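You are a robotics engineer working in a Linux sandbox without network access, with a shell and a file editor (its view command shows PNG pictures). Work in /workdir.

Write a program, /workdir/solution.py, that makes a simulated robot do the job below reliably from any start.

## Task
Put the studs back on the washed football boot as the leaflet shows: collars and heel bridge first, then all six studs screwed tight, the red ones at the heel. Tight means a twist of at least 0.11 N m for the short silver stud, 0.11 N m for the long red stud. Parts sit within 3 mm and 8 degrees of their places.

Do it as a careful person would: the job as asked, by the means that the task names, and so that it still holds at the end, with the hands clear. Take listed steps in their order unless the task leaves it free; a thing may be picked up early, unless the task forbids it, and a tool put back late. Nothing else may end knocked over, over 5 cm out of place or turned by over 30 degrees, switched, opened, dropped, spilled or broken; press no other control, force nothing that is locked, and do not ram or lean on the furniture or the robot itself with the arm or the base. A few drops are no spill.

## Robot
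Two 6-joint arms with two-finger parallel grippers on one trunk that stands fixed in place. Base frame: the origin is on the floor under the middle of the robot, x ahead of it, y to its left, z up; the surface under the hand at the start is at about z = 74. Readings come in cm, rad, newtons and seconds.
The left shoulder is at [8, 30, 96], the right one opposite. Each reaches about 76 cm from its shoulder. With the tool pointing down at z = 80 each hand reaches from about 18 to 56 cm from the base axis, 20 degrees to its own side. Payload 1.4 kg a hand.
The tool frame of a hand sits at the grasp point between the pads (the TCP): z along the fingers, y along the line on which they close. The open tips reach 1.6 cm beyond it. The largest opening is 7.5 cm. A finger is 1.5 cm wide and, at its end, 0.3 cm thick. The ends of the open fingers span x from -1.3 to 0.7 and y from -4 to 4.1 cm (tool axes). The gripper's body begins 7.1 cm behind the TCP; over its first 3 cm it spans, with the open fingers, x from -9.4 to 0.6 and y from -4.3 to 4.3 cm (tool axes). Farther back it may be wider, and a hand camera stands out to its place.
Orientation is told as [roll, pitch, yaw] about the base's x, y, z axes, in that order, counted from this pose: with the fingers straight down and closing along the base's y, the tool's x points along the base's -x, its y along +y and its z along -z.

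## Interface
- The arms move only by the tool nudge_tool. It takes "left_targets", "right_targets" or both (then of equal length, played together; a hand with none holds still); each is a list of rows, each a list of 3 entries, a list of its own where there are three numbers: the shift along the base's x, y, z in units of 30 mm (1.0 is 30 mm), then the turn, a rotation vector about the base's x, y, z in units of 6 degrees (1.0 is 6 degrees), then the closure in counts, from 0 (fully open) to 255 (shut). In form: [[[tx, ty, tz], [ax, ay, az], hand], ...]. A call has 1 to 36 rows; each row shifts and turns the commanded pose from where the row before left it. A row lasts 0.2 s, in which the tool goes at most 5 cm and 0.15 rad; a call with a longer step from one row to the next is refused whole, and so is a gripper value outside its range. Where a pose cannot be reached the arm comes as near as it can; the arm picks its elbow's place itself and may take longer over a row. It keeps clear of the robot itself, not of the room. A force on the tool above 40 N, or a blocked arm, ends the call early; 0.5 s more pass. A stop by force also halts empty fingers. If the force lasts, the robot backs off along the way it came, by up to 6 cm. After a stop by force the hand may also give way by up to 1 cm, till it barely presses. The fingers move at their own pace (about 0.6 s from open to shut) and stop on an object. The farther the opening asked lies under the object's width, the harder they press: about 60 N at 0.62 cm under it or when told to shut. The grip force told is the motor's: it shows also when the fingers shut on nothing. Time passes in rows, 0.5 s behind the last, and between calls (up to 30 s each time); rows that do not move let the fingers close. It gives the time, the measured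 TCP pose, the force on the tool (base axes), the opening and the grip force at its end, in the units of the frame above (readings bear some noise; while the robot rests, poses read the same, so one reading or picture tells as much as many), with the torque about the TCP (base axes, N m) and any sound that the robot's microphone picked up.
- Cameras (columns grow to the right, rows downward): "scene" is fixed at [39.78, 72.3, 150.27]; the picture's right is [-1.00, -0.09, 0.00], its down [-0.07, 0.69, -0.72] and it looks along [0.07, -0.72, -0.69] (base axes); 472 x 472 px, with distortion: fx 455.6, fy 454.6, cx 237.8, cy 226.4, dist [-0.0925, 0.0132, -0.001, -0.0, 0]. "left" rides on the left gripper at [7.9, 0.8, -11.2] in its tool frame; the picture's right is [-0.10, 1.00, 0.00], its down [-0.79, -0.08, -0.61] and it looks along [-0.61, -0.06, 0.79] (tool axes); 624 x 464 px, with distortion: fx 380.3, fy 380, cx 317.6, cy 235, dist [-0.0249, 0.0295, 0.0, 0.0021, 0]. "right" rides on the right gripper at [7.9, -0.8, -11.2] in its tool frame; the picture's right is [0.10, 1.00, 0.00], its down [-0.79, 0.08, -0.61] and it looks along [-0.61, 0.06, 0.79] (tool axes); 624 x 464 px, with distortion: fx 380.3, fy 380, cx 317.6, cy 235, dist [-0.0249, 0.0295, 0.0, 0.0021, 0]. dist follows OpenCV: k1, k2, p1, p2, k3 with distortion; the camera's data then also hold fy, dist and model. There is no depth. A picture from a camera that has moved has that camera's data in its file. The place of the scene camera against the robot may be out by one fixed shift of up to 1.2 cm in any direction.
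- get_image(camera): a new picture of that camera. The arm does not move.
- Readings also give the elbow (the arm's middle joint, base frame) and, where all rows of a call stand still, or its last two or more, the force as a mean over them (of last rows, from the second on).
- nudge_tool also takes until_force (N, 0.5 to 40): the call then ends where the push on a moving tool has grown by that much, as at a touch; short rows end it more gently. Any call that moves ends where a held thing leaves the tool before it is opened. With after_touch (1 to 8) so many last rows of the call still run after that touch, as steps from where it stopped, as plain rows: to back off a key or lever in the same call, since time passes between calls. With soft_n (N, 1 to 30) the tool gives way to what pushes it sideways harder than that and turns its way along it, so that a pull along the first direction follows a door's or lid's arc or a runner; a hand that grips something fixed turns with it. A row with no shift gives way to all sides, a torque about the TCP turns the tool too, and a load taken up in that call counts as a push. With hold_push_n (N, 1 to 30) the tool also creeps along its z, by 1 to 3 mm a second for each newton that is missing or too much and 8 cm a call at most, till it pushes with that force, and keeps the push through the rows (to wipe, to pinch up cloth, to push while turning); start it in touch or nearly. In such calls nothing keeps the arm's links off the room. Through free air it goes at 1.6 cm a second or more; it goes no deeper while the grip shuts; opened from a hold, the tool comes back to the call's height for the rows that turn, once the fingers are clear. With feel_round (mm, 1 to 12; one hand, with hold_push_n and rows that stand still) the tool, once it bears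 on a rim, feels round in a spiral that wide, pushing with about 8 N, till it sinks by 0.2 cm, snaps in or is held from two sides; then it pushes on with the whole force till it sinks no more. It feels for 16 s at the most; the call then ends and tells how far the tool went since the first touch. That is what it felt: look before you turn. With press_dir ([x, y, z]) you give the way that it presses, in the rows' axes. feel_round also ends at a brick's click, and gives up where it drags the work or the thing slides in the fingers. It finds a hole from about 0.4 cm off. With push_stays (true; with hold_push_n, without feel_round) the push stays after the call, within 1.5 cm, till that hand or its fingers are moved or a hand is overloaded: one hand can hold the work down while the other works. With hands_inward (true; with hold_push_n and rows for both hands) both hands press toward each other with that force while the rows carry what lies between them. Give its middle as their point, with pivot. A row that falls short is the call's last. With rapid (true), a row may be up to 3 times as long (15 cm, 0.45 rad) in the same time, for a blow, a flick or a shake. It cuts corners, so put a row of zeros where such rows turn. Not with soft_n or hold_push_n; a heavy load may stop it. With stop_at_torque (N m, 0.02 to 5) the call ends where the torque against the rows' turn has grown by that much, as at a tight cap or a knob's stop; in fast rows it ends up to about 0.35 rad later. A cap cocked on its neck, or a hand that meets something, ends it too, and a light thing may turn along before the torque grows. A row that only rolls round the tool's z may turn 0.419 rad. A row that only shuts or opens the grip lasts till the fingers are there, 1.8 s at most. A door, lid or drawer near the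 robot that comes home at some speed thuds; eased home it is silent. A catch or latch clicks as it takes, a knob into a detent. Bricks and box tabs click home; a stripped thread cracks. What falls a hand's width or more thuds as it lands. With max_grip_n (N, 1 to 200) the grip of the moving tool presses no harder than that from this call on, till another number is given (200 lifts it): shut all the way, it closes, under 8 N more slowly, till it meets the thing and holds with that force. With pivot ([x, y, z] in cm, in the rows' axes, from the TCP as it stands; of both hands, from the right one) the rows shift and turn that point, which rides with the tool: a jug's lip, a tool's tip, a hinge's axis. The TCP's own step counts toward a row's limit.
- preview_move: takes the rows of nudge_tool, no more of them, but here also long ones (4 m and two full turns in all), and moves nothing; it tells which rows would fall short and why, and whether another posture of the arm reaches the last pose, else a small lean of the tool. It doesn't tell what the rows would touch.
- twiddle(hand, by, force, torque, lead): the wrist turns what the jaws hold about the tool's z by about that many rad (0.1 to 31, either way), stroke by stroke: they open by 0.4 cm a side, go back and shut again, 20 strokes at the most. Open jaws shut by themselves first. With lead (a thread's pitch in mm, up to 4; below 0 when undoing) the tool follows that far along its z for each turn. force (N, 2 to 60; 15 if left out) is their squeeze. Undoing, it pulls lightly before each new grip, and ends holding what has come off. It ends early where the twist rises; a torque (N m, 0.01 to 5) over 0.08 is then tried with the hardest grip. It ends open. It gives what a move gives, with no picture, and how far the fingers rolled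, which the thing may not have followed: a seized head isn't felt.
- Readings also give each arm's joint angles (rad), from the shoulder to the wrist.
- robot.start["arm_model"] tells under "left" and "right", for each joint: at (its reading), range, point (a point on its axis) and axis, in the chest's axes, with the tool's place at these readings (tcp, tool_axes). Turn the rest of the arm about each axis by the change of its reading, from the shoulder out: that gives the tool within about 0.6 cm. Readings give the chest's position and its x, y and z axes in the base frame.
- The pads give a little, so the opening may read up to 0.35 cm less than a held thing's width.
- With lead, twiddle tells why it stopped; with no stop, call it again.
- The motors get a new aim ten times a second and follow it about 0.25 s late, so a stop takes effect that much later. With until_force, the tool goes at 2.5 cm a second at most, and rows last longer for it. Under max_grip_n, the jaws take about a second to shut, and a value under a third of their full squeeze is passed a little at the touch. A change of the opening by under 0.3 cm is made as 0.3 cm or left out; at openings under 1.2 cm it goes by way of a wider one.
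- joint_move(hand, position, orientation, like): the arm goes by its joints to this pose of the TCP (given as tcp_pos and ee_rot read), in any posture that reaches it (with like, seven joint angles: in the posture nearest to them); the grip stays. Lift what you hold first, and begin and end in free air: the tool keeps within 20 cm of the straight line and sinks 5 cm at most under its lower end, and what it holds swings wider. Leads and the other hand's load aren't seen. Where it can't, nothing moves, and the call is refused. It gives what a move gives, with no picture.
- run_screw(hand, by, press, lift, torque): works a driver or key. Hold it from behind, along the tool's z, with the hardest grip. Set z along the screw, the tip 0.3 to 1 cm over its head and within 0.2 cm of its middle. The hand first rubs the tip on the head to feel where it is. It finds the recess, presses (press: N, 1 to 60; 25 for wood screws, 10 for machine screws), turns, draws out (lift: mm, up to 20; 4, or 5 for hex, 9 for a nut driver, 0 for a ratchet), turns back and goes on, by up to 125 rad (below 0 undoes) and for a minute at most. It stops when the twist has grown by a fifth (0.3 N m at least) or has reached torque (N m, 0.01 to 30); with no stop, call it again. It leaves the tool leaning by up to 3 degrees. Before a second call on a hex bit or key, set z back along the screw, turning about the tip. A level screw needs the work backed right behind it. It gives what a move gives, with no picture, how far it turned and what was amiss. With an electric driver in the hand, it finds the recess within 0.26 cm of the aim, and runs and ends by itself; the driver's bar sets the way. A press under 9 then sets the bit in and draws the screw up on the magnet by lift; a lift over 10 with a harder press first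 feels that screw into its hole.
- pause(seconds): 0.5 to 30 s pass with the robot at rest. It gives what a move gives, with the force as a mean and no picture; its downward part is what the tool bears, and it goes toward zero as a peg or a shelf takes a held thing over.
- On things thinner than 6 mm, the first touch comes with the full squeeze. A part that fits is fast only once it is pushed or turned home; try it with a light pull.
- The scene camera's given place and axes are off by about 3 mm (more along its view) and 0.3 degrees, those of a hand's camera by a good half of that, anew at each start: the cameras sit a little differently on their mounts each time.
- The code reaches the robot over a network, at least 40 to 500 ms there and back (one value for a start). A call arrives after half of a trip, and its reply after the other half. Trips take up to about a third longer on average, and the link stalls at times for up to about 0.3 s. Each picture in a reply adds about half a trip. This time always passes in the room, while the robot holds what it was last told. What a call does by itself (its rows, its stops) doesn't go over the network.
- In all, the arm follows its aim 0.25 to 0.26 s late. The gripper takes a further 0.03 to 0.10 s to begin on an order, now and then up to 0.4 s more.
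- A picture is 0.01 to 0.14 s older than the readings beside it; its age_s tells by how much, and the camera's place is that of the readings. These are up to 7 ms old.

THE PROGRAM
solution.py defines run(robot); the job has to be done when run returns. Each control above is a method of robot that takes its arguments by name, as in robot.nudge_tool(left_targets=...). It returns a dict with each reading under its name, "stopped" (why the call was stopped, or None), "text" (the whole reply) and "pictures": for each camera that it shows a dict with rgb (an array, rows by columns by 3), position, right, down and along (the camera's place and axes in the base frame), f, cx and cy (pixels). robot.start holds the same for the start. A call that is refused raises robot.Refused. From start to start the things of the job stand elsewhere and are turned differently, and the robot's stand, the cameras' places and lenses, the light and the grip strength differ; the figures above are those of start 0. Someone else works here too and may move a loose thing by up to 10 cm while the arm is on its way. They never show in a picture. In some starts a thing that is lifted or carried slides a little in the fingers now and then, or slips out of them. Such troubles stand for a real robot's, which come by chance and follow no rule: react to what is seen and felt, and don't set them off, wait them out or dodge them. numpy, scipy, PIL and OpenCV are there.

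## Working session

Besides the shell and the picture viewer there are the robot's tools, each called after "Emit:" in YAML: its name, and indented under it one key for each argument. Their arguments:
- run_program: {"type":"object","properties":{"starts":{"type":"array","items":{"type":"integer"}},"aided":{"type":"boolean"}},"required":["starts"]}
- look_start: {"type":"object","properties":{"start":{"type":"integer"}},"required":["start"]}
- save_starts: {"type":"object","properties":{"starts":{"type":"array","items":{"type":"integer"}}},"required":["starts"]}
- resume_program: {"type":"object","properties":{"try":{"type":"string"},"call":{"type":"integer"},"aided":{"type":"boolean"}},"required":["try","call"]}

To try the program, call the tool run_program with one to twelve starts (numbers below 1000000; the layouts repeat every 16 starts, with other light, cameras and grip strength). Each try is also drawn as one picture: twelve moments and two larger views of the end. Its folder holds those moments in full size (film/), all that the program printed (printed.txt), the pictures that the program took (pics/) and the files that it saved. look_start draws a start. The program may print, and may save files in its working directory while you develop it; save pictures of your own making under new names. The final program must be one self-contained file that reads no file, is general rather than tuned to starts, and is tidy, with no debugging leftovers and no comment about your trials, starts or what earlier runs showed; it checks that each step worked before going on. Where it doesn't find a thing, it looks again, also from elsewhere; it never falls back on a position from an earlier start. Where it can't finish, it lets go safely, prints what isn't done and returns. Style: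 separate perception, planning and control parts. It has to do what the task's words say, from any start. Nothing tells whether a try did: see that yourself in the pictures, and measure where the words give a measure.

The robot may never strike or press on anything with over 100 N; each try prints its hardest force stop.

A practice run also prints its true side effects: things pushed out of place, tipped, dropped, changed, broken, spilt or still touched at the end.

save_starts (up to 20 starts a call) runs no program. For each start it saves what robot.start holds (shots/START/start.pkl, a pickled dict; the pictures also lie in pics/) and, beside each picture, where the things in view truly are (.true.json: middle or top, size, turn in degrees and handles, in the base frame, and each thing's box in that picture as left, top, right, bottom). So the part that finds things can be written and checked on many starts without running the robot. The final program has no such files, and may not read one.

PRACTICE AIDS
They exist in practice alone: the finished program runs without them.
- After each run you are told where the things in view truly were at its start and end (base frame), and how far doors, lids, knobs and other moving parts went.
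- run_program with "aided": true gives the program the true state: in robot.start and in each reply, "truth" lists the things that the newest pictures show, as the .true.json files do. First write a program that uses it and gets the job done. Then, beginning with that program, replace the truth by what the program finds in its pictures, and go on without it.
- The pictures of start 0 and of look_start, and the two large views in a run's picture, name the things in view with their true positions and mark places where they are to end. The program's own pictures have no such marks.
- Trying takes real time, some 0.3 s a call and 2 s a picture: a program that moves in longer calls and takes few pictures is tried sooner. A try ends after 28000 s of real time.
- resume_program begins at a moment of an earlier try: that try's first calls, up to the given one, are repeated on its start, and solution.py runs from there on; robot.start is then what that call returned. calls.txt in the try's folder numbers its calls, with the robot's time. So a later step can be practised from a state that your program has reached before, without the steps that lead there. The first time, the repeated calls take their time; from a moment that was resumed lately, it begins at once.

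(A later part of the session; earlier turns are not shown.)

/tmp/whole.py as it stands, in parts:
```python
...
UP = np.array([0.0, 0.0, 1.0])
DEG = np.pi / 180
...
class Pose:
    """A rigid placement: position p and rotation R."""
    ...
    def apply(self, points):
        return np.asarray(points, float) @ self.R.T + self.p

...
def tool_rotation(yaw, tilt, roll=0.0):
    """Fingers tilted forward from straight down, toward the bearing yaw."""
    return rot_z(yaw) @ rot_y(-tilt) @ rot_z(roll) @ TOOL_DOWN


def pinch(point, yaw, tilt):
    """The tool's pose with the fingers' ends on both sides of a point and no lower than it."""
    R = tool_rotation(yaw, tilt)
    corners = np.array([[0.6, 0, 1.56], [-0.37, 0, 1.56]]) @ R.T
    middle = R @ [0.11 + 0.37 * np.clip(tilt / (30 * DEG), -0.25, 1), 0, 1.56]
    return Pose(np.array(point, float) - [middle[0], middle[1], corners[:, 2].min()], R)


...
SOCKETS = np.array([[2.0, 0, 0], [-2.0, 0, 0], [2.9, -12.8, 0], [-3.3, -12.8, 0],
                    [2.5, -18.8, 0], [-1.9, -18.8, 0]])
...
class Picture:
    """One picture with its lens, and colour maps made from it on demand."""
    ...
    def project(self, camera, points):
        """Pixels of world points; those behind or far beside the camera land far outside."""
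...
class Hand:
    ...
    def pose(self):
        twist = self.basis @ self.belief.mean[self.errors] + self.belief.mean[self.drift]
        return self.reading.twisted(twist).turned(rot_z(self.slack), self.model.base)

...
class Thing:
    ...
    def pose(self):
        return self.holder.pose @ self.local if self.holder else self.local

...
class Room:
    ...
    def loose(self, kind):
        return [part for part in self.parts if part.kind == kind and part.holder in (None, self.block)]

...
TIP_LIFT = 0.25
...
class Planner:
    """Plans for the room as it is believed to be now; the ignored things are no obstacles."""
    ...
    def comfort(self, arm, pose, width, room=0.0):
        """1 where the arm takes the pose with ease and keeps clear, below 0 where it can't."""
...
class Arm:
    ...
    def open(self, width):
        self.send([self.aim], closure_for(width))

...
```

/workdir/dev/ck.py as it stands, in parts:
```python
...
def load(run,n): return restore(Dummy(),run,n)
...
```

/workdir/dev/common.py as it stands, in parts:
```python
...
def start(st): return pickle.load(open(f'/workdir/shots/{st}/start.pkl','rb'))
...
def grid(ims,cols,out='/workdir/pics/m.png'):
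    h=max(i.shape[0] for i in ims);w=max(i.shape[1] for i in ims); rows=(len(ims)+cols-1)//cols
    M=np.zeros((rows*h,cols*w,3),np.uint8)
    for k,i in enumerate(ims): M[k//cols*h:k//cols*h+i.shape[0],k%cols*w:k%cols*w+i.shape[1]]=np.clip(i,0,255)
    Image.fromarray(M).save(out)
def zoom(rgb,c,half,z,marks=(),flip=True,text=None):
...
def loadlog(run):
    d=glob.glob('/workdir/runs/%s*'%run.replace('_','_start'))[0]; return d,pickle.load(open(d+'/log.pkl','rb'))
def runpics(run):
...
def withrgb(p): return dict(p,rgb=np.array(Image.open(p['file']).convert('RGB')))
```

```bash
cd /workdir; cat src/i_skills.py src/j_job.py
```

```text
# =============================================================================
# Control: going about and looking
# =============================================================================

class Scout:
    """Takes the arms, one at a time, to where they are needed, and looks for things."""

    def __init__(self, rig):
        self.rig, self.room, self.arms = rig, rig.room, rig.arms
        self.working = None

    def ready_arms(self):
        return [arm for arm in self.arms if arm.camera in self.room.oriented]

    def lookout(self, arm, outward, reach=20, height=100, tilt=4):
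        """A pose high up and close to the arm's base, turned outward from straight ahead."""
        yaw = np.sign(arm.model.base[1]) * outward * DEG
        return Pose(arm.model.base * [1, 1, 0] + reach * heading(yaw) + height * UP, tool_rotation(yaw, tilt * DEG))

    def travel(self, arm, pose, width=None):
        """Go to a pose by a clear route, with the other arm out of the way."""
        if self.working is not arm:
            self.park()
        self.working = arm
        spheres = np.vstack([hand_spheres(max(arm.hand.width, width or 0))]
                            + [load_spheres(part) for part in self.room.held_by(arm.hand)])
        route = Planner(self.room).route(arm, pose, spheres)
        if route is None:
            raise Mishap(f"no clear way for the {arm.side} arm")
        for q in route:
            arm.swing(q, closure_for(width) if width and q is route[-1] else None)

    def park(self):
        if self.working:
            self.travel(self.working, self.lookout(self.working, 55))
        self.working = None

    def look_at(self, point, distance, arms=None, **style):
        """A view of a point from whichever hand gets the best one; None where neither does."""
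        planner = Planner(self.room)
        choices = [(*planner.viewpoint(arm, point, distance, **style), arm) for arm in arms or self.arms]
        _, pose, arm = max(choices, key=lambda choice: choice[0] + 0.2 * (choice[2] is self.working and choice[0] > 0))
        if pose is None:
            return None
        self.travel(arm, pose, 7.5)
        return self.rig.look(arm)

    def overview(self):
        self.park()
        self.room.study(self.rig.look())

    def get_ready(self):
        """Find the boot, and let each hand learn its errors from it."""
        for arm in self.arms:
            self.rig.look(arm, self.rig.robot.start).fit(arm.gripper)
        self.room.study(self.rig.look(None, self.rig.robot.start))
        for arm in self.arms:
            arm.shift(9 * UP)
            arm.swing(arm.model.solve(self.lookout(arm, 55)))
        self.overview()
        for arm, outward in itertools.product(self.arms, (-25, 0, -50, 25)):
            if not self.room.boot:
                self.travel(arm, self.lookout(arm, outward, 26, 106, 18))
                self.room.study(self.rig.look(arm))
        if not self.room.boot:
            raise Mishap("the boot is nowhere to be seen")
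        for arm in reversed(self.arms):
            for turn, tilt, distance in ((0, 20, 30), (-35, 40, 24), (35, 40, 24)):
                view = self.look_at(self.room.boot.pose.apply(BOOT_MIDDLE), distance, [arm], turn=turn * DEG, tilt=tilt * DEG)
                if view:
                    view.fit(arm.gripper)
                    self.room.spot_boot(view)
                    self.room.spot_leaflet(view)

    def search(self, kind, near):
        """Look over the table, outward from a point, till a loose part of this kind shows."""
        self.overview()
        middle = self.room.boot.pose.apply(BOOT_MIDDLE)
        points = [point for point in box((27, 41, 55, 69), np.arange(-63, 64, 18), (TABLE_Z,))
                  if level_gap(point, middle) < 50]
        for point in sorted([near * [1, 1, 0] + TABLE_Z * UP, *points], key=lambda point: level_gap(point, near)):
            if self.room.loose(kind):
                return
            view = self.look_at(point, 32)
            if view:
                self.room.study(view)

    def sight(self, part, arm):
        """Look at where a part should be; tells whether it is still there."""
        in_block = part.holder is not None
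        view = self.look_at(self.room.block.pose.apply([0, 0, BLOCK_HEIGHT + 0.5]) if in_block else part.middle, 27, [arm])
        if not view:
            return True
        self.room.spot_block(view)
        if in_block and part in self.room.parts and view.fit(self.room.block)[self.room.block]:
            return True
        if part in self.room.spot_parts(view):
            view.fit(part)
            return True
        self.room.forget(part)
        return False


# =============================================================================
# Control: taking, seating and screwing
# =============================================================================

CARRY_FORCE = 35
SCREW_FORCE = 30
SCREW_OPENING = 2.9
SCREW_HEIGHT = 1.25             # of the fingers' ends above the pad
FREE_TURNS, MOST_TURNS = 5, 11  # before a stud can be tight, and after which it must be
STUD_START = 1.5                # of a stud's head above the pad, before it is turned


class Fitter:
    def __init__(self, scout):
        self.scout, self.rig, self.room = scout, scout.rig, scout.room

    def glance(self, arm, part):
        """Refit a resting part from close by; tells whether it was seen."""
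        target = part.holder or part
        return bool(self.rig.look(arm).fit(target, *self.room.held_by(target))[target])

    def take(self, arm, part, grip):
        tool = Planner(self.room, part).stance(arm, part.kind, part.pose, grip)[1]
        if tool is None:
            raise Mishap(f"the {part.kind} is out of reach")
        offset = tool.shifted(-part.pose.p).turned(part.pose.R.T if part.kind == "bridge" else np.eye(3), np.zeros(3))

        def over(height):
            return Pose(part.pose.p + height * UP, part.pose.R if part.kind == "bridge" else None) @ offset

        self.scout.travel(arm, over(3.5), grip.width + OPEN_BY)
        if not self.glance(arm, part):
            self.room.forget(part)
            raise Mishap(f"the {part.kind} is not where it was")
        arm.settle(over(1.9), 0.3, 0.5)
        arm.settle(over(0.6), 0.25, 0.4)
        self.glance(arm, part)
        arm.settle(over(0))
        width = arm.shut(CARRY_FORCE)
        if abs(width - grip.width) > 0.4:
            self.room.forget(part)
            raise Mishap(f"the fingers missed the {part.kind}")
        part.hand_to(arm.hand)
        place = Pose(part.local.p * [1, 0, 1] + grip.tool.inverse().p * [0, 1, 0], part.local.R)
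        level = Pose(place.p, place.R @ rot_z(bearing(place.R.T @ [0, 1, 0]) - bearing(grip.tool.R[:, 1])))
        part.put(level, [0.05, 0.02, 0.05, 0.01, 0.02, 0.01], arm.hand)
        arm.shift(2.5 * UP, step=0.6)

    def check_hold(self, arm, part):
        """Look where the hand is, whether it still holds a part, and whether that has slid."""
        if arm.hand.width < 0.8:
            raise Mishap(f"the {part.kind} has slipped out")
        view = self.rig.look(arm)
        self.room.fit_boot(view)
        if part.parts[0][0].hue and view.agreement(part) < 0.35:
            part.loosen([0.3, 0.02, 0.3, 0.02, 0.15, 0.02])
            view.fit(part)

    def bring(self, arm, part, goal, clearance):
        """Hold a part just above its goal, given as a function; gives the tool's pose for a shift from that goal."""
        grip = Grip(part.local.inverse(), arm.hand.width, 0)
        tool = Planner(self.room).stance(arm, part.kind, goal(), grip)[1]
        if tool is None:
            raise Mishap(f"the place for the {part.kind} is out of reach")
        turn = rot_z(bearing((goal().inverse() @ tool @ part.local).R[:, 0]))

        def over(shift):
            return (goal() @ Pose(R=turn)).shifted(shift) @ part.local.inverse()

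        self.scout.travel(arm, over((clearance + 3) * UP))
        self.check_hold(arm, part)
        arm.settle(over((clearance + 0.8) * UP), 0.2, 0.3)
        self.check_hold(arm, part)
        return over

    def press_home(self, arm, part, over, clearance):
        """Lower a part onto its goal; where it lands on a rim, wiggle it, and then try beside it."""
        for forward, left in ((0, 0), (-0.3, 0), (0.3, 0), (0, 0.25), (0, -0.25), (-0.6, 0), (0.6, 0)):
            shift = forward * arm.ahead + left * np.cross(UP, arm.ahead)
            arm.settle(over(shift + (clearance + 0.4) * UP), 0.1, 0.3)
            arm.lower(over(shift), clearance + 0.1)
            if arm.hand.pose.p[2] - over(shift).p[2] > 0.15:
                arm.wiggle(0.4)
                arm.lower(over(shift), 9)
                self.check_hold(arm, part)
            if arm.hand.pose.p[2] - over(shift).p[2] < 0.27:
                return
            arm.relax()
            arm.shift(0.8 * UP)
        raise Mishap(f"the {part.kind} does not go home")

    def let_go(self, arm, part, holder):
        arm.relax()
        part.hand_to(holder)
        arm.open(arm.hand.width + OPEN_BY)
        arm.shift(3 * UP, step=1.0)

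    def set_down(self, arm, part, spot):
        over = self.bring(arm, part, lambda: spot, 0.3)
        arm.lower(over(0 * UP), 0.3, beyond=1.0)
        self.let_go(arm, part, None)
        part.put(Pose(part.pose.p * [1, 1, 0] + spot.p * UP, spot.R), [0.3, 0.3, 0, 0, 0, 0.1 * (part.kind != "collar")])

    def free_hand(self, arm):
        """Get a hand empty and into free air; what it still holds is laid on the table."""
        if not arm.holding:
            for part in self.room.held_by(arm.hand):
                self.room.forget(part)
        elif not self.room.held_by(arm.hand):
            arm.open(arm.hand.width + OPEN_BY)
        arm.send([arm.aim.shifted(3 * UP)], arm.closure if arm.holding else closure_for(max(arm.hand.width, 1.0)))
        for part in self.room.held_by(arm.hand):
            planner, grip = Planner(self.room), Grip(part.local.inverse(), arm.hand.width, 0)
            spots = planner.free_spots(part.kind, Pose((TABLE_Z + SHANK_LENGTH * ("stud" in part.kind)) * UP))
            self.set_down(arm, part, max(spots, key=lambda spot: planner.stance(arm, part.kind, spot, grip)[0]))

    def seat(self, arm, part, place):
        """Put a collar or the bridge on its sockets."""
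        boot = self.room.boot
        over = self.bring(arm, part, lambda: boot.pose @ place, 0.5)
        self.press_home(arm, part, over, 0.5)
        self.let_go(arm, part, boot)
        part.put(place, [0.3] * 3 + [0.02] * 3, boot)
        view = part.kind == "bridge" and self.scout.look_at(part.middle, 20, [arm], turn=-40 * DEG, tilt=25 * DEG)
        shares = self.room.fit_boot(view or self.rig.look(arm))
        miss = part.local.p - place.p
        if not shares[part] or np.linalg.norm(miss) > 0.35:
            self.room.forget(part)
            raise Mishap(f"the {part.kind} does not sit right")
        part.put(place, [0.03, 0.03, 0.02, 0, 0, 0], boot)

    def start_stud(self, arm, part, socket):
        """Set a stud into its socket and give it a first twist."""
        boot = self.room.boot
        place = Pose(socket + STUD_START * UP)
        over = self.bring(arm, part, lambda: boot.pose @ place, 0.6)
        self.press_home(arm, part, over, 0.6)
        arm.relax()
        axis, planner, aims = boot.pose.apply(socket), Planner(self.room), []
        arm.shift(-0.25 * UP)
        for k in range(1, 13):
            turn = rot_z(-5 * k * DEG)
            if planner.comfort(arm, arm.hand.pose.turned(turn, axis), SCREW_OPENING) < 0.2:
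                break
            aims.append(arm.aim.turned(turn, axis + arm.hand.reading.p - arm.hand.pose.p))
        arm.send(aims)
        self.let_go(arm, part, boot)
        part.put(place, [0.03, 0.03, 0.2, 0, 0, 0], boot)


class Wrench:
    """Screws a started stud down, stroke by stroke, with the tilted hand swinging round the stud's axis."""

    def __init__(self, scout, part, socket):
        self.scout, self.rig, self.room, self.part, self.socket = scout, scout.rig, scout.room, part, socket
        planner, point = Planner(self.room, part), self.room.boot.pose.apply(socket) + SCREW_HEIGHT * UP
        choices = [(*planner.sweep(arm, point, SCREW_OPENING), arm) for arm in scout.ready_arms()]
        _, self.tilt, self.first, self.last, self.arm = max(
            choices, key=lambda choice: choice[0] * (1.1 if choice[4] is scout.working else 1))
        if self.tilt is None:
            raise Mishap(f"there is no room to turn the {part.kind}")

    def at(self, yaw, lift=0.0):
        return pinch(self.room.boot.pose.apply(self.socket) + (SCREW_HEIGHT + lift) * UP, yaw, self.tilt)

    def arc(self, end, trim):
        """Swing to a yaw, while the aim's offset from the stud changes evenly to the trim."""
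        hand = self.arm.hand
        start = end + wrap(bearing(self.arm.ahead) - end)
        offset = self.arm.aim.p - hand.reading_for(self.at(start)).p
        shares = np.linspace(0, 1, int(abs(end - start) / (7.6 * DEG)) + 2)[1:]
        self.arm.send([hand.reading_for(self.at(start + share * (end - start))).shifted(offset + share * (trim - offset))
                       for share in shares])

    def look(self):
        self.room.fit_boot(self.rig.look(self.arm))

    def grip(self):
        """Shut the jaws on the head, at another height where they meet the dome or the collar."""
        for lift in (0, -0.1, 0.1, -0.2, 0.2):
            self.arm.settle(self.at(self.first, lift), 0.22, 0.18)
            if 1.2 < self.arm.shut(SCREW_FORCE) < 1.6:
                return
            self.arm.open(SCREW_OPENING)
            self.look()
        self.room.forget(self.part)
        raise Mishap(f"the {self.part.kind} does not stand in its socket")

    def stroke(self, steps):
        """Turn the head; gives how often its corners forced the jaws apart."""
        widths = [self.arm.hand.width]
        with contextlib.suppress(Slip):
            for yaw in np.linspace(self.first, self.last, steps + 1)[1:]:
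                self.arc(yaw, -0.15 * UP)
                widths.append(self.arm.hand.width)
        self.arm.open(SCREW_OPENING)
        return len(find_peaks([*widths, 0], height=1.37, prominence=0.085)[0])

    def tighten(self):
        """Go on till the head stays put under the jaws, which takes about twice the twist that is asked."""
        arm, span = self.arm, self.first - self.last
        self.scout.travel(arm, self.at(self.last, 3.5), SCREW_OPENING)
        self.look()
        self.arc(self.first, 3.5 * UP)
        self.look()
        arm.settle(self.at(self.first, 0.6), 0.2, 0.3)
        rides, trim = 0, -0.2 * UP
        for count in range(int(MOST_TURNS * 2 * np.pi / span)):
            if count % 6 == 0:
                self.look()
            self.grip()
            running = count * span < FREE_TURNS * 2 * np.pi
            rides += self.stroke(1 if running else int(span / (20 * DEG) + 0.5)) * (not running)
            if rides >= 2:
                arm.shift(3 * UP, step=1.0)
                self.part.put(Pose(self.socket + COLLAR_HEIGHT * UP), [0.03, 0.03, 0.05, 0, 0, 0], self.room.boot)
                return
            self.arc(self.first, trim)
            trim = np.clip(trim + 0.6 * (self.at(self.first).p - arm.hand.pose.p), -0.8, 0.8)
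        raise Mishap(f"the {self.part.kind} does not get tight")

# =============================================================================
# The job
# =============================================================================

Step = namedtuple("Step", "kind socket")
STEPS = ([Step("collar", socket) for socket in (4, 2, 5, 3)] + [Step("bridge", None)]
         + [Step("silver stud", socket) for socket in (4, 2, 5, 3)] + [Step("red stud", socket) for socket in HEEL])
ATTEMPTS = 4


class Job:
    def __init__(self, robot):
        self.rig = Rig(robot)
        self.room, self.scout = self.rig.room, Scout(self.rig)
        self.fitter = Fitter(self.scout)
        self.steps = list(STEPS)

    def choose(self, parts, goal):
        """The best next transfer of one of these parts toward the goal."""
        arms = self.scout.ready_arms()
        direct = [Planner(self.room, part).transfer(arms, part, part.pose, goal, 0.15) for part in parts]
        direct = [transfer for transfer in direct if transfer]
        if direct:
            return max(direct, key=lambda transfer: transfer.score + 0.1 * (transfer.arm is self.scout.working))
        for part in parts:
            transfer = Planner(self.room, part).detour(arms, part, goal)
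            if transfer:
                return transfer
        raise Mishap(f"no {parts[0].kind} is within reach")

    def fetch(self, kind, place):
        """Get a part into a hand, with a grip that can bring it to its place on the boot."""
        boot = self.room.boot
        near = boot.pose.apply(BOOT_MIDDLE)
        for _ in range(8):
            if not self.room.loose(kind):
                self.scout.search(kind, near)
            if not self.room.loose(kind):
                raise Mishap(f"no {kind} is to be seen")
            transfer = self.choose(self.room.loose(kind), boot.pose @ place)
            near = transfer.part.pose.p
            if self.scout.sight(transfer.part, transfer.arm):
                goal = boot.pose @ place
                _, arm, part, grip, target = self.choose([transfer.part], goal)
                self.fitter.take(arm, part, grip)
                if target is goal:
                    return arm, part
                self.fitter.set_down(arm, part, target)
        raise Mishap(f"no {kind} could be taken")

    def do(self, step):
        socket = np.zeros(3) if step.socket is None else SOCKETS[step.socket]
        if "stud" not in step.kind:
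            self.fitter.seat(*self.fetch(step.kind, Pose(socket)), Pose(socket))
            return
        standing = [part for part in self.room.held_by(self.room.boot)
                    if part.kind == step.kind and level_gap(part.local.p, socket) < 1]
        if not standing:
            arm, part = self.fetch(step.kind, Pose(socket + STUD_START * UP))
            self.fitter.start_stud(arm, part, socket)
            standing = [part]
        Wrench(self.scout, standing[0], socket).tighten()

    def recover(self):
        if self.scout.working:
            self.fitter.free_hand(self.scout.working)
        self.scout.overview()

    def persist(self, action, *details):
        """Try an action till it works, recovering from each mishap; tells whether it did."""
        for attempt in range(ATTEMPTS):
            try:
                if attempt:
                    self.recover()
                action(*details)
                return True
            except Mishap as mishap:
                print(f"Trouble: {mishap}.")
        return False

    def work(self):
        if self.room.boot or self.persist(self.scout.get_ready):
            while self.steps and self.persist(self.do, self.steps[0]):
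                self.steps.pop(0)
        self.persist(self.recover if self.steps else self.scout.park)
        if self.steps:
            print("Not done:", ", ".join(f"{count} x {kind}" for kind, count in Counter(s.kind for s in self.steps).items()))
```

```bash
cd /workdir; ls dev; cat dev/build.sh dev/resume.sh dev/full.py dev/harness.py dev/ck.py dev/mm.py dev/common.py dev/t20.py; ls runs | tail -20; nproc; free -g
```

```text
_r.py
ba1.py
ba2.py
base0.py
build.sh
ck.py
common.py
full.py
geo.py
harness.py
kin.py
lib1.py
mfit.py
mm.py
mont.py
replay.py
res.py
resume.sh
sock0.py
steps.py
t1.py
t10.py
t11.py
t12.py
t13.py
t14.py
t15.py
t16.py
t17.py
t18.py
t19.py
t2.py
t20.py
t21.py
t3.py
t4.py
t5.py
t6.py
t7.py
t8.py
t9.py
tips.py
tips2.py
x1.py
x2.py
x3.py
x4.py
x5.py
x6.py
x7.py
#!/bin/bash
cd /workdir; cat src/[a-y]_*.py dev/harness.py "dev/$1" > solution.py; python -c "import ast;ast.parse(open('/workdir/solution.py').read())"
#!/bin/bash
cd /workdir; (echo "RUN,CALL='$1',$2"; cat dev/${3:-res.py}) > dev/_r.py; dev/build.sh _r.py
def main(robot):
    trace(2); job=Job(robot)
    try: job.work()
    finally: checkpoint(job,'end')

# ---- development harness (not part of the final program) ----
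import pickle as _pickle, traceback as _tb, sys as _sys, os as _os, time as _time
np.set_printoptions(precision=2, suppress=True, linewidth=200)
class Log:
    def __init__(s, robot):
        s.robot=robot; s.start=robot.start; s.Refused=robot.Refused; s.n=0; s.last=robot.start; s.npic=0
        s.log=[('start',{},s.strip(robot.start))]
    def strip(s,r):
        r=dict(r); r['pictures']={c:{k:v for k,v in p.items() if k!='rgb'} for c,p in (r.get('pictures') or {}).items()}; return r
    def __getattr__(s,name):
        f=getattr(s.robot,name)
        def call(**kw):
            r=f(**kw); s.log.append((name,kw,s.strip(r))); s.n+=1
            if 'left_tcp_pos' in r: s.last=r
            return r
        return call
    def note(s,name,**kw): s.log.append((name,kw,None))
    def save(s): _pickle.dump(s.log,open('log.pkl','wb'))
_R=None
_T=None
def say(*a):
    global _T
    _T=_T or open('trace.txt','w')
    print(_R.n if _R else '-',*a,file=_T,flush=True)
def show(arm,tag=''):
    h=arm.hand; e=arm.aim.twist_to(h.reading)
    say(tag,arm.side[0],'p',h.pose.p,'lag',e[:3],'F',h.force,'w',h.width)
def run(robot):
    global _R
    _R=robot=Log(robot)
    try: main(robot)
    except Exception: _tb.print_exc(file=_sys.stdout)
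    finally: robot.save(); say('END calls',robot.n); print('END calls',robot.n,'time',robot.last['time_s'],'cpu %.0f'%_time.process_time())
_NM={'collar':'collar','bridge':'bridge','red stud':'red','silver stud':'silver'}
def truth(name,near):
    for n,kw,r in _R.log[::-1]:
        if r and r.get('truth'):
            T=[t for t in r['truth'] if name in t['name'] and level_gap(t['centre'],near)<3]
            if T: t=min(T,key=lambda t:level_gap(t['centre'],near)); return (t['centre'],t['yaw'],t['tilt'])
class _Pick(_pickle.Pickler):
    def persistent_id(s,o):
        if isinstance(o,Log): return 'robot'
        if isinstance(o,type) and globals().get(o.__name__) is o: return 'g:'+o.__name__
        return _NAMES.get(id(o))
class _Unpick(_pickle.Unpickler):
    def persistent_load(s,k): return s.robot if k=='robot' else _OBJS[k] if k in _OBJS else globals()[k[2:]]
_OBJS={'o:'+k:v for k,v in list(globals().items()) if isinstance(v,Shape)}; _OBJS.update({'a:'+k:v for k,v in ARMS.items()}); _NAMES={id(v):k for k,v in _OBJS.items()}
def checkpoint(state,tag=''):
    with open('ck_%d.pkl'%_R.n,'wb') as f: _Pick(f).dump(state)
    say('CHECKPOINT',tag,'t=%.0f'%_R.last['time_s'])
def restore(robot,run,n):
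    run=run.replace('_','_start') if 'start' not in run else run
    import glob
    with open(glob.glob('/workdir/runs/%s*/ck_%d.pkl'%(run,n))[0],'rb') as f:
        u=_Unpick(f); u.robot=robot; robot.n=n; return u.load()
def _wrap(cls,name,before=None,after=None):
    f=getattr(cls,name)
    def g(*a,**k):
        if before: before(*a,**k)
        r=f(*a,**k)
        if after: after(r,*a,**k)
        return r
    setattr(cls,name,g)
def _tool(p): return '%s y%.0f t%.0f'%(p.p,(bearing(p.R[:,1])-np.pi/2)/DEG,np.arctan2(-p.R[2,0],-p.R[2,2])/DEG)
def _draw(v,things,tag):
    im=np.clip(v.picture.rgb,0,255).astype(np.uint8).copy()
    for t in things:
        for part in t.parts:
            if part[0].hue or isinstance(t,Part):
                o=v.outline(t,part)
                if o:
                    for u in o.pixels: im[int(round(u[1])),int(round(u[0]))]=(0,255,255)
    cv2.imwrite('fit_%04d.jpg'%_R.n,im[::-1,::-1,::-1] if v.camera.holder else im[...,::-1],[cv2.IMWRITE_JPEG_QUALITY,92])
_W=[]
def trace(level=1):
    _wrap(Job,'do',before=lambda j,step:checkpoint(j,str(step)))
    _wrap(Job,'choose',after=lambda r,*a:say('choose %.2f'%r.score,r.arm.side,r.part.kind,r.part.pose.p,'grip',_tool(r.grip.tool),'to',r.goal.p))
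    _wrap(Mishap,'__init__',before=lambda m,*a:say('MISHAP',*a,' '.join(_W[-20:]),_W.clear() or ''))
    _wrap(Room,'study',after=lambda r,room,v:say('study',room.boot and room.boot.pose.p,'leaf %.2f'%room.leaflet_score,room.block and room.block.pose.p,[(p.kind[:3],*np.round(p.pose.p[:2]).astype(int).tolist()) for p in room.parts if p.holder is not room.boot]))
    _wrap(Arm,'lower',after=lambda r,arm,pose,*a,**k:show(arm,'lowered %s'%(np.array([arm.ahead,np.cross(UP,arm.ahead),UP])@(arm.hand.pose.p-pose.p))))
    _wrap(Fitter,'take',after=lambda r,f,arm,part,grip:say('took',arm.hand.width,part.local.p-grip.tool.inverse().p))
    _wrap(Planner,'sweep',after=lambda r,p,arm,*a:say('sweep',arm.side,'%.2f'%r[0],r[1] and np.degrees(r[1:])))
    _wrap(Wrench,'tighten',before=lambda w:_W.clear(),after=lambda r,w:say('tight',truth(_NM[w.part.kind],w.part.pose.p),'strokes',sum(x[0]=='|' for x in _W),' '.join(x.split()[1][1:] for x in _W if x[0]=='|'),'::',' '.join(_W[-22:]),_W.clear() or ''))
    _wrap(Wrench,'grip',after=lambda r,w:_W.append('|%d z%+.1f %.2f'%(_R.n,w.arm.hand.pose.p[2]-w.at(w.first).p[2],w.arm.hand.width)))
    _wrap(Wrench,'arc',after=lambda r,w,*a:w.arm.closure==255 and _W.append('%.2f'%w.arm.hand.width))
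    _wrap(Fitter,'start_stud',after=lambda r,f,arm,part,socket:say('started',truth(_NM[part.kind],part.pose.p)))
    _wrap(Fitter,'seat',after=lambda r,f,arm,part,place:say('seated',part.pose.p,truth(_NM[part.kind],part.pose.p)))
    _wrap(View,'fit',after=lambda r,v,*t:_draw(v,t,''))
    if level>1:
        _wrap(View,'fit',after=lambda r,v,*t:say(' fit',' | '.join(' '.join('%s%.2f'%(getattr(k,'kind',k.parts[0][0].hue)[:2],x) for x in xs) for k,xs in r.items() if xs)))
        _wrap(View,'agreement',after=lambda r,v,t:say(' agree %.2f'%r))
        _wrap(Planner,'route',after=lambda r,p,arm,goal,s:say(' route',arm.side[0],r and len(r),_tool(goal)))
        _wrap(Arm,'shut',after=lambda r,arm,f:(f!=SCREW_FORCE or not 1.2<r<1.6) and show(arm,' shut'))
        _wrap(Arm,'play',after=lambda r,arm,*a,**k:(r or 'out of reach' in _R.last['text']) and show(arm,' STOP '+(r or 'out of reach')[:70]))
from common import *
import re
exec(open('/workdir/dev/harness.py').read())
class Dummy: n=0
def load(run,n): return restore(Dummy(),run,n)
def base(run):
    d,log=loadlog(run); return int(re.findall(r'END calls (\d+)',open(d+'/printed.txt').read())[-1])-(sum(r is not None for _,_,r in log)-1)
def picat(run,n):
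    b=base(run)
    for c,p,l,k in runpics(run):
        if k+b==n: return c,withrgb(p)
import sys,glob,os,numpy as np,cv2
# usage: mm.py cols scale run:n[,n|a-b] ...   (env CROP)
cols,scale=int(sys.argv[1]),float(sys.argv[2]); ims=[]
for arg in sys.argv[3:]:
    run,ns=arg.split(':'); d=(glob.glob('/workdir/runs/%s'%run.replace('_','_start')) or glob.glob('/workdir/runs/%s*'%run))[0]; files=sorted(glob.glob(d+'/fit_*.jpg'))
    for a in ns.split(','):
        lo,hi=(map(int,a.split('-')) if '-' in a else (int(a),int(a)))
        for f in files:
            if lo<=int(f[-8:-4])<=hi:
                im=cv2.imread(f)
                if os.environ.get('CROP'): x0,y0,x1,y1=map(int,os.environ['CROP'].split(',')); im=im[y0:y1,x0:x1]
                im=cv2.resize(im,None,fx=scale,fy=scale,interpolation=cv2.INTER_AREA if scale<1 else cv2.INTER_CUBIC); cv2.putText(im,run[4:]+':'+str(int(f[-8:-4])),(4,18),0,.55,(0,255,255),2); ims.append(im)
h=max(i.shape[0] for i in ims);w=max(i.shape[1] for i in ims); M=np.zeros(((len(ims)+cols-1)//cols*h,cols*w,3),np.uint8)
for k,i in enumerate(ims): M[k//cols*h:k//cols*h+i.shape[0],k%cols*w:k%cols*w+i.shape[1]]=i
cv2.imwrite('/workdir/pics/m.png',M)
import sys,pickle,glob,time,json,os
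from PIL import Image
import numpy as np
np.set_printoptions(precision=2,suppress=True,linewidth=170)
SRC='\n'.join(open(f).read() for f in sorted(glob.glob('/workdir/src/[a-y]_*.py')))
open('/tmp/whole.py','w').write(SRC)
exec(compile(SRC,'/tmp/whole.py','exec'))
def reading_pose(r,side):
    a=r[side+'_ee_rot']; return Pose(r[side+'_tcp_pos'],rot_z(a[2])@rot_y(a[1])@rot_x(a[0])@TOOL_DOWN)
def start(st): return pickle.load(open(f'/workdir/shots/{st}/start.pkl','rb'))
def logpics(run):
    log=pickle.load(open(glob.glob(f'/workdir/runs/{run}*/log.pkl')[0],'rb')); out=[]; last=None;n=-1
    for name,kw,r in log:
        if r is not None: n+=1
        if r and 'left_tcp_pos' in r: last=r
        if name=='get_image': out.append((kw['camera'],r['pictures'][kw['camera']],last,n))
    return out
def grid(ims,cols,out='/workdir/pics/m.png'):
    h=max(i.shape[0] for i in ims);w=max(i.shape[1] for i in ims); rows=(len(ims)+cols-1)//cols
    M=np.zeros((rows*h,cols*w,3),np.uint8)
    for k,i in enumerate(ims): M[k//cols*h:k//cols*h+i.shape[0],k%cols*w:k%cols*w+i.shape[1]]=np.clip(i,0,255)
    Image.fromarray(M).save(out)
def zoom(rgb,c,half,z,marks=(),flip=True,text=None):
    u0=np.round(c).astype(int)-half
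    im=cv2.getRectSubPix(np.ascontiguousarray(rgb),(2*half,2*half),tuple(map(float,u0+half-.5)))
    im=cv2.resize(im,None,fx=z,fy=z,interpolation=cv2.INTER_CUBIC)
    for U,col in marks:
        for u in np.reshape(U,(-1,2)):
            if np.abs(u).max()<5000: cv2.circle(im,tuple(np.round((u-u0+.5)*z-.5).astype(int)),1,col,-1)
    im=np.ascontiguousarray(im[::-1,::-1] if flip else im)
    if text: cv2.putText(im,text,(2,12),cv2.FONT_HERSHEY_SIMPLEX,.45,(0,255,255),1)
    return im
def plot(series,w=300,h=260,title=''):
    im=np.full((h,w,3),255,np.uint8); S=[(np.arange(len(s[0])),s[0]) if len(s)==1 else s for s in series]
    X=np.concatenate([s[0] for s in S]);Y=np.concatenate([s[1] for s in S]); x0,x1,y0,y1=X.min(),X.max()+1e-9,Y.min(),Y.max()+1e-9
    f=lambda x,y:(int(35+(x-x0)/(x1-x0)*(w-45)),int(h-20-(y-y0)/(y1-y0)*(h-40)))
    for v in np.linspace(y0,y1,5): cv2.line(im,f(x0,v),f(x1,v),(220,220,220)); cv2.putText(im,'%.3g'%v,(0,f(x0,v)[1]),0,.33,(0,0,0))
    for v in np.linspace(x0,x1,5): cv2.line(im,f(v,y0),f(v,y1),(220,220,220)); cv2.putText(im,'%.3g'%v,(f(v,y0)[0]-10,h-5),0,.33,(0,0,0))
    for (x,y),c in zip(S,[(220,0,0),(0,150,0),(0,0,255),(200,150,0),(180,0,200),(0,170,200)]*3):
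        p=np.array([f(a,b) for a,b in zip(x,y)]); cv2.polylines(im,[p],False,c,1,cv2.LINE_AA)
        for u in p: cv2.circle(im,tuple(u),2,c,-1)
    cv2.putText(im,title,(40,12),0,.4,(0,0,0)); return im
def loadlog(run):
    d=glob.glob('/workdir/runs/%s*'%run.replace('_','_start'))[0]; return d,pickle.load(open(d+'/log.pkl','rb'))
def runpics(run):
    d,log=loadlog(run); files=sorted(glob.glob(d+'/pics/*.png'),key=lambda f:int(os.path.basename(f).split('_')[0])); files=[f for f in files if not os.path.basename(f).startswith('000')]
    files=files[len(files)-sum(name=='get_image' for name,_,_ in log):]
    out=[];n=-1;k=0
    for name,kw,r in log:
        if r is not None: n+=1
        if r and 'left_tcp_pos' in r: last=r
        if name=='get_image':
            out.append((kw['camera'],dict(r['pictures'][kw['camera']],file=files[k]),last,n)); k+=1
    return out
def withrgb(p): return dict(p,rgb=np.array(Image.open(p['file']).convert('RGB')))
from ck import *
job=load('019',266); rig=job.rig; room=job.room; arm=rig.arms[0]
part=[p for p in room.parts if p.kind=='bridge'][0]
part.parts=[(a,b) for a,b in SHAPES['bridge']]
ims=[]
for dx in [(0,0,0),(0.5,0.3,0.1),(-0.5,0.3,-0.1),(0.3,-0.6,0.15)]:
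    part.put(Pose([36.18+dx[0],1.51+dx[1],74],rot_z(dx[2])@part.pose.R),[.6,.6,0,0,0,.15])
    c,p=picat('019',266)
    v=rig.look(arm,{'pictures':{'left':p}})
    print(v.fit(part)[part],part.pose.p,bearing(part.pose.R[:,0])/DEG)
    marks=[(o.pixels,(0,255,255)) for pt in part.parts for o in [v.outline(part,pt)] if o]
    ims.append(zoom(v.picture.rgb,v.picture.project(v.camera.pose,part.middle)[0],75,3,marks))
grid(ims,4)
013_start15
013_start8
013_start9
014_start4
015_start4
016_start4
017_start4
018_start4
019_start4
020_start4
021_start4
022_start4
023_start4
024_start4
025_start101
025_start102
025_start103
025_start96
025_start98
025_start99
2
               total        used        free      shared  buff/cache   available
Mem:               3           0           3           0           0           3
Swap:              0           0           0
```

```bash
cd /workdir; cat dev/t21.py; grep -n "" runs/025_start101/printed.txt | sed -n '/CHECKPOINT.*silver/,$p' | tail -42 | cut -c1-220
```

```text
from ck import *
for run,n,where in (('025_102',123,None),('025_98',337,(43.4-0.55,12.7+0.3))):
    job=load(run,n); room=job.room; arm=job.rig.arms[0]
    if where: part=Part(room.belief,'collar',Pose([*where,74]),np.zeros(6))
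    else: part=room.loose('collar')[0]
    print(part.pose.p,room.boot.pose.p)
    pl=Planner(room,part)
    print('     ',' '.join('%4d'%y for y in range(-180,180,15)))
    for tilt in range(-45,56,10):
        print('%4d '%tilt,' '.join(('%4.1f'%c if c>0 else '   .') for y in range(-180,180,15) for c in [pl.comfort(arm,pinch(part.pose.p+TIP_LIFT*UP,y*DEG,tilt*DEG),3.8)]))
301:700  fit 
302:700 choose 0.99 right silver stud [ 50.86 -31.68  74.  ] grip [-0.45  0.    1.89] y0 t33 to [45.81 -6.17 90.84]
303:700  route r 1 [ 50.41 -31.69  79.39] y1 t33
304:702  fit 
305:702 MISHAP the silver stud is not where it was  
306:Trouble: the silver stud is not where it was.
307:703  route r 1 [ 17.47 -46.38 100.  ] y-55 t4
308:705  fit co1.00 | co1.00 | co1.00 | br1.00 br0.89 br1.00 | co1.00
309:705  fit wo0.97
310:705 study [49.17  6.62 89.34] leaf 0.98 [ 42.45 -23.87  74.  ] [('red', 47, -26), ('red', 47, -22), ('sil', 51, -32)]
311:705 CHECKPOINT Step(kind='silver stud', socket=3) t=1131
312:705 choose 1.00 right silver stud [ 50.92 -32.04  74.  ] grip [-0.45  0.    1.89] y0 t33 to [45.82 -6.16 90.84]
313:705  route r 1 [ 45.7  -31.14  87.38] y-3 t10
314:707  fit 
315:707 choose 0.99 right silver stud [ 50.89 -31.68  74.  ] grip [-0.45  0.    1.89] y0 t33 to [45.82 -6.16 90.84]
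316:707  route r 1 [ 50.44 -31.69  79.39] y1 t33
317:709  fit 
318:709 MISHAP the silver stud is not where it was  
319:Trouble: the silver stud is not where it was.
320:710  route r 1 [ 17.47 -46.38 100.  ] y-55 t4
321:712  fit co1.00 | co1.00 | co1.00 | br1.00 br0.89 br1.00 | co1.00
322:712  fit wo0.97
323:712 study [49.17  6.63 89.33] leaf 0.98 [ 42.44 -23.86  74.  ] [('red', 47, -26), ('red', 47, -22), ('sil', 51, -32)]
324:712 CHECKPOINT Step(kind='silver stud', socket=3) t=1141
325:712 choose 1.00 right silver stud [ 50.91 -32.04  74.  ] grip [-0.45  0.    1.89] y0 t33 to [45.83 -6.16 90.83]
326:712  route r 1 [ 45.68 -31.13  87.38] y-3 t10
327:714  fit 
328:714 choose 0.99 right silver stud [ 50.85 -31.75  74.  ] grip [-0.45  0.    1.89] y0 t33 to [45.83 -6.16 90.83]
329:714  route r 1 [ 50.4  -31.76  79.39] y2 t33
330:716  fit 
331:716 MISHAP the silver stud is not where it was  
332:Trouble: the silver stud is not where it was.
333:717  route r 1 [ 17.47 -46.38 100.  ] y-55 t4
334:719  fit co1.00 | co1.00 | co1.00 | br1.00 br0.89 br1.00 | co1.00
335:719  fit wo0.97
336:719 study [49.17  6.64 89.33] leaf 0.98 [ 42.43 -23.86  74.  ] [('red', 47, -26), ('red', 47, -22), ('sil', 51, -32)]
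337:Not done: silver stud at socket 4.
338:Not done: red stud at socket 1.
339:Not done: red stud at socket 2.
340:719 CHECKPOINT end t=1153
341:LEFT [Step(kind='silver stud', socket=3), Step(kind='red stud', socket=0), Step(kind='red stud', socket=1)]
342:END calls 719 time 1152.8 cpu 33
```

```bash
cd /workdir/dev; cat > t22.py <<'E'
from ck import *
d,log=loadlog('025_101')
ims=[]
for c,p,l,k in runpics('025_101'):
    if k in (698,700,702,707,709):
        pic=Picture(withrgb(p)); 
        T=[t for n,kw,r in log if r and r.get('truth') for t in r['truth'] if 'silver' in t['name'] and t['centre'][2]<75][-1]
        u=pic.project(pic.told,T['centre'])[0]
        print(k,c,u,T['centre'],T['yaw'],T['tilt'])
        ims.append(zoom(withrgb(p)['rgb'],u,24 if c=='scene' else 60,10 if c=='scene' else 4,flip=c!='scene',text=str(k)))
print(T)
grid(ims,3)
E
python t22.py
```

```text
698 scene [354.51 330.85] [51.6, -31.6, 74.7] 78.0 90
700 right [309.06 118.23] [51.6, -31.6, 74.7] 78.0 90
702 right [323.24  74.29] [51.6, -31.6, 74.7] 78.0 90
707 right [310.64 117.24] [51.6, -31.6, 74.7] 78.0 90
709 right [320.14  78.91] [51.6, -31.6, 74.7] 78.0 90
{'name': 'short silver stud', 'centre': [51.6, -31.6, 74.7], 'size': [1.6, 1.4, 2.3], 'yaw': 78.0, 'tilt': 90, 'foot_top_z': [74.0, 75.4]}
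```

View /workdir/pics/m.png

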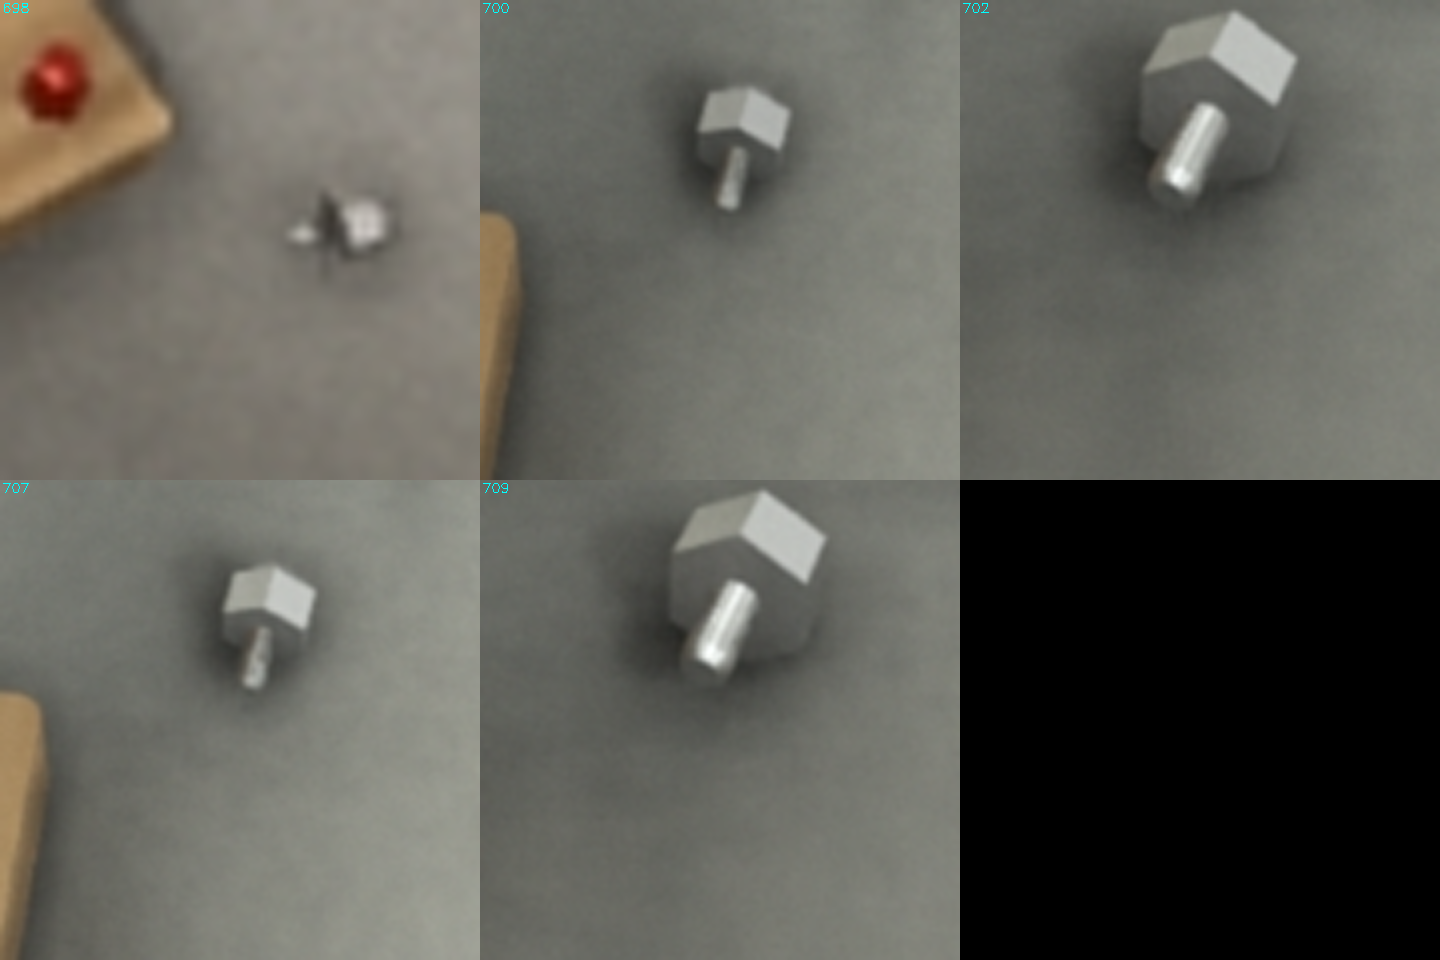

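```bash
cd /workdir/dev; cat > t23.py <<'E'
from ck import *
job=load('025_101',698); room=job.room
part=room.loose('silver stud')[0]
pl=Planner(room,part)
Y=range(-90,91,15)
for arm in job.rig.arms:
    print(arm.side,'socket 3');print('     ',' '.join('%4d'%y for y in Y))
    for tilt in range(60,121,10):
        P=lambda y:Pose(room.boot.pose.apply(SOCKETS[3])+1.86*UP,tool_rotation(y*DEG,tilt*DEG))@Pose([-0.11,0,-1.16])
        print('%4d '%tilt,' '.join(('%4.1f'%c if c>0 else '   .') for y in Y for c in [pl.comfort(arm,P(y),3.1)]))
arm=job.rig.arms[1]
Y=range(-150,151,15)
for p in (part.pose.p,[36,-12,74],[30,-10,74]):
    print(p);print('     ',' '.join('%4d'%y for y in Y))
    for tilt in range(-30,31,10):
        print('%4d '%tilt,' '.join(('%4.1f'%c if c>0 else '   .') for y in Y for c in [pl.comfort(arm,pinch(np.array(p)+TIP_LIFT*UP,y*DEG,tilt*DEG),3.1)]))
E
python t23.py
```

```text
left socket 3
       -90  -75  -60  -45  -30  -15    0   15   30   45   60   75   90
  60   0.0  1.0  1.0  1.0  1.0  1.0  1.0  1.0  0.3    .    .    .    .
  70     .  0.3  1.0  1.0  1.0  1.0  1.0  1.0  0.6    .    .    .    .
  80     .  0.5  1.0  1.0  1.0  1.0  1.0  1.0  0.6    .    .    .    .
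  90     .  0.5  1.0  0.9  0.9  1.0  1.0  1.0    .    .    .    .    .
 100     .    .    .    .    .    .    .    .    .    .    .    .    .
 110     .    .    .    .    .    .    .    .    .    .    .    .    .
 120     .    .    .    .    .    .    .    .    .    .    .    .    .
right socket 3
       -90  -75  -60  -45  -30  -15    0   15   30   45   60   75   90
  60     .    .    .  1.0  1.0  1.0  1.0  1.0  1.0  1.0  1.0  1.0  1.0
  70     .    .    .  0.7  1.0  1.0  1.0  1.0  1.0  1.0  1.0  1.0  1.0
  80     .    .    .    .  0.6  1.0  1.0  1.0  1.0  1.0  1.0  0.4  0.7
  90     .    .    .    .    .  0.7  0.1    .    .    .    .    .  0.0
 100     .    .    .    .    .    .    .    .    .    .    .    .    .
 110     .    .    .    .    .    .    .    .    .    .    .    .    .
 120     .    .    .    .    .    .    .    .    .    .    .    .    .
[ 50.86 -32.    74.  ]
      -150 -135 -120 -105  -90  -75  -60  -45  -30  -15    0   15   30   45   60   75   90  105  120  135  150
 -30     .    .  1.0  1.0  1.0  0.9    .    .    .    .    .    .    .    .    .    .    .    .    .    .    .
 -20     .    .  0.9  1.0  1.0  1.0  0.6    .    .    .    .    .    .    .  1.0  0.3  0.1  0.1  0.3    .    .
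 -10     .    .  0.6  1.0  1.0  1.0  1.0  1.0  0.7  0.4    .  0.5  0.9  1.0  1.0  1.0  1.0  1.0  0.2    .    .
   0     .    .  0.3  1.0  1.0  1.0  1.0  1.0  1.0  1.0  1.0  1.0  1.0  1.0  1.0  1.0  1.0  1.0    .    .    .
  10     .    .    .  1.0  1.0  1.0  1.0  1.0  1.0  1.0  1.0  1.0  1.0  1.0  1.0  1.0  1.0  0.9    .    .    .
  20     .    .    .  0.9  1.0  1.0  1.0  1.0  1.0  1.0  1.0  1.0  1.0  1.0  1.0  1.0  1.0  0.5    .    .    .
  30     .    .    .  0.4  1.0  1.0  1.0  1.0  1.0  1.0  1.0  1.0  1.0  1.0  1.0  1.0  1.0  0.0    .    .    .
[36, -12, 74]
      -150 -135 -120 -105  -90  -75  -60  -45  -30  -15    0   15   30   45   60   75   90  105  120  135  150
 -30     .    .    .    .  0.1  0.1  0.1    .    .    .    .    .    .    .    .    .  1.0  1.0  1.0  1.0  1.0
 -20     .    .    .    .  0.9  1.0    .    .    .    .    .    .    .    .    .  0.2  1.0  1.0  1.0  1.0  1.0
 -10     .    .    .    .  0.5  0.6    .    .    .    .    .    .    .    .    .  0.3  1.0  1.0  1.0  1.0  0.9
   0     .    .    .    .  0.1  0.7  0.4  0.4  0.2    .  0.0  0.1    .  0.1  0.4  0.4  1.0  1.0  1.0  1.0  0.3
  10     .    .    .    .    .  0.9  0.7  0.8  0.7  0.6  0.8  0.9  0.6  0.6  1.0  1.0  1.0  1.0  1.0  1.0    .
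  20     .    .    .    .    .  0.4  1.0  1.0  1.0  1.0  1.0  1.0  1.0  1.0  1.0  1.0  1.0  0.9  0.7  0.4    .
  30     .    .    .    .    .    .  1.0  1.0  1.0  1.0  1.0  1.0  1.0  1.0  1.0  1.0  1.0  0.7  0.2    .    .
[30, -10, 74]
      -150 -135 -120 -105  -90  -75  -60  -45  -30  -15    0   15   30   45   60   75   90  105  120  135  150
 -30     .    .    .    .  0.5  0.1  0.7    .    .    .    .    .    .  0.2  1.0  1.0  1.0  1.0  1.0    .    .
 -20     .    .    .    .  0.1  1.0  1.0  0.7    .    .    .    .    .  0.9  1.0  1.0  1.0  1.0  1.0  0.6    .
 -10     .    .    .    .    .  1.0  1.0  1.0  0.9  0.4  0.1  0.5  1.0  1.0  1.0  1.0  1.0  1.0  1.0  1.0  1.0
   0     .    .    .    .    .  0.7  1.0  1.0  1.0  1.0  1.0  1.0  1.0  1.0  1.0  1.0  1.0  1.0  1.0  1.0  1.0
  10     .    .    .    .    .  0.2  1.0  1.0  1.0  0.8  0.7  0.8  1.0  1.0  1.0  1.0  1.0  1.0  1.0  1.0  0.8
  20     .    .    .    .    .    .  0.9  1.0  0.3    .    .    .  0.3  1.0  1.0  1.0  1.0  1.0  1.0  1.0  0.3
  30     .    .    .    .    .    .  0.3  0.8    .    .    .    .    .  0.8  1.0  1.0  1.0  1.0  1.0  1.0    .
```

```bash
cd /workdir/dev; cat > t24.py <<'E'
from common import *
grid([start(s)['pictures']['scene']['rgb'] for s in (6,3,2)],3)
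E
python t24.py; ls ../shots | tr '\n' ' '; python - <<'E'
import json,glob
t=json.load(open(glob.glob('/workdir/shots/6/pics/*scene*.true.json')[0]))
T=t if isinstance(t,list) else t.get('things',t)
for x in T: print({k:v for k,v in x.items() if k in('name','centre','size','yaw')})
E
```

```text
0 1 10 11 12 13 14 15 16 17 18 19 2 20 21 22 23 24 25 26 27 28 29 3 30 31 34 4 5 50 6 66 7 8 82 9 {'name': 'yellow stud collar', 'centre': [19.6, 41.0, 74.5], 'size': [2.1, 2.1, 1.0], 'yaw': 69.0}
{'name': 'yellow stud collar', 'centre': [42.5, 50.3, 74.5], 'size': [2.1, 2.1, 1.0], 'yaw': -122.0}
{'name': 'yellow stud collar', 'centre': [33.2, 63.3, 74.5], 'size': [2.1, 2.1, 1.0], 'yaw': -70.0}
{'name': 'white heel bridge', 'centre': [29.9, 46.2, 74.5], 'size': [2.1, 6.1, 1.0], 'yaw': -156.0}
{'name': 'short silver stud', 'centre': [55.7, 16.3, 76.0], 'size': [1.6, 1.4, 2.3], 'yaw': -69.0}
{'name': 'short silver stud', 'centre': [57.3, 12.0, 76.0], 'size': [1.6, 1.4, 2.3], 'yaw': -52.0}
{'name': 'short silver stud', 'centre': [59.9, 17.9, 76.0], 'size': [1.6, 1.4, 2.3], 'yaw': -35.0}
{'name': 'short silver stud', 'centre': [61.5, 13.6, 76.0], 'size': [1.6, 1.4, 2.3], 'yaw': -18.0}
{'name': 'long red stud', 'centre': [64.1, 19.5, 76.3], 'size': [1.6, 1.4, 2.8], 'yaw': -1.0}
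{'name': 'long red stud', 'centre': [65.7, 15.2, 76.3], 'size': [1.6, 1.4, 2.8], 'yaw': 16.0}
{'name': 'stud block', 'centre': [60.7, 15.7, 75.0], 'size': [8.4, 13.0, 2.0], 'yaw': -69.0}
{'name': 'leaflet', 'centre': [56.7, 59.0, 87.3], 'size': [42.0, 19.3, 26.5], 'yaw': -42.0}
{'name': 'black drip cup', 'centre': [61.2, -63.6, 75.0], 'size': [7.2, 7.2, 2.0], 'yaw': -140.0}
```

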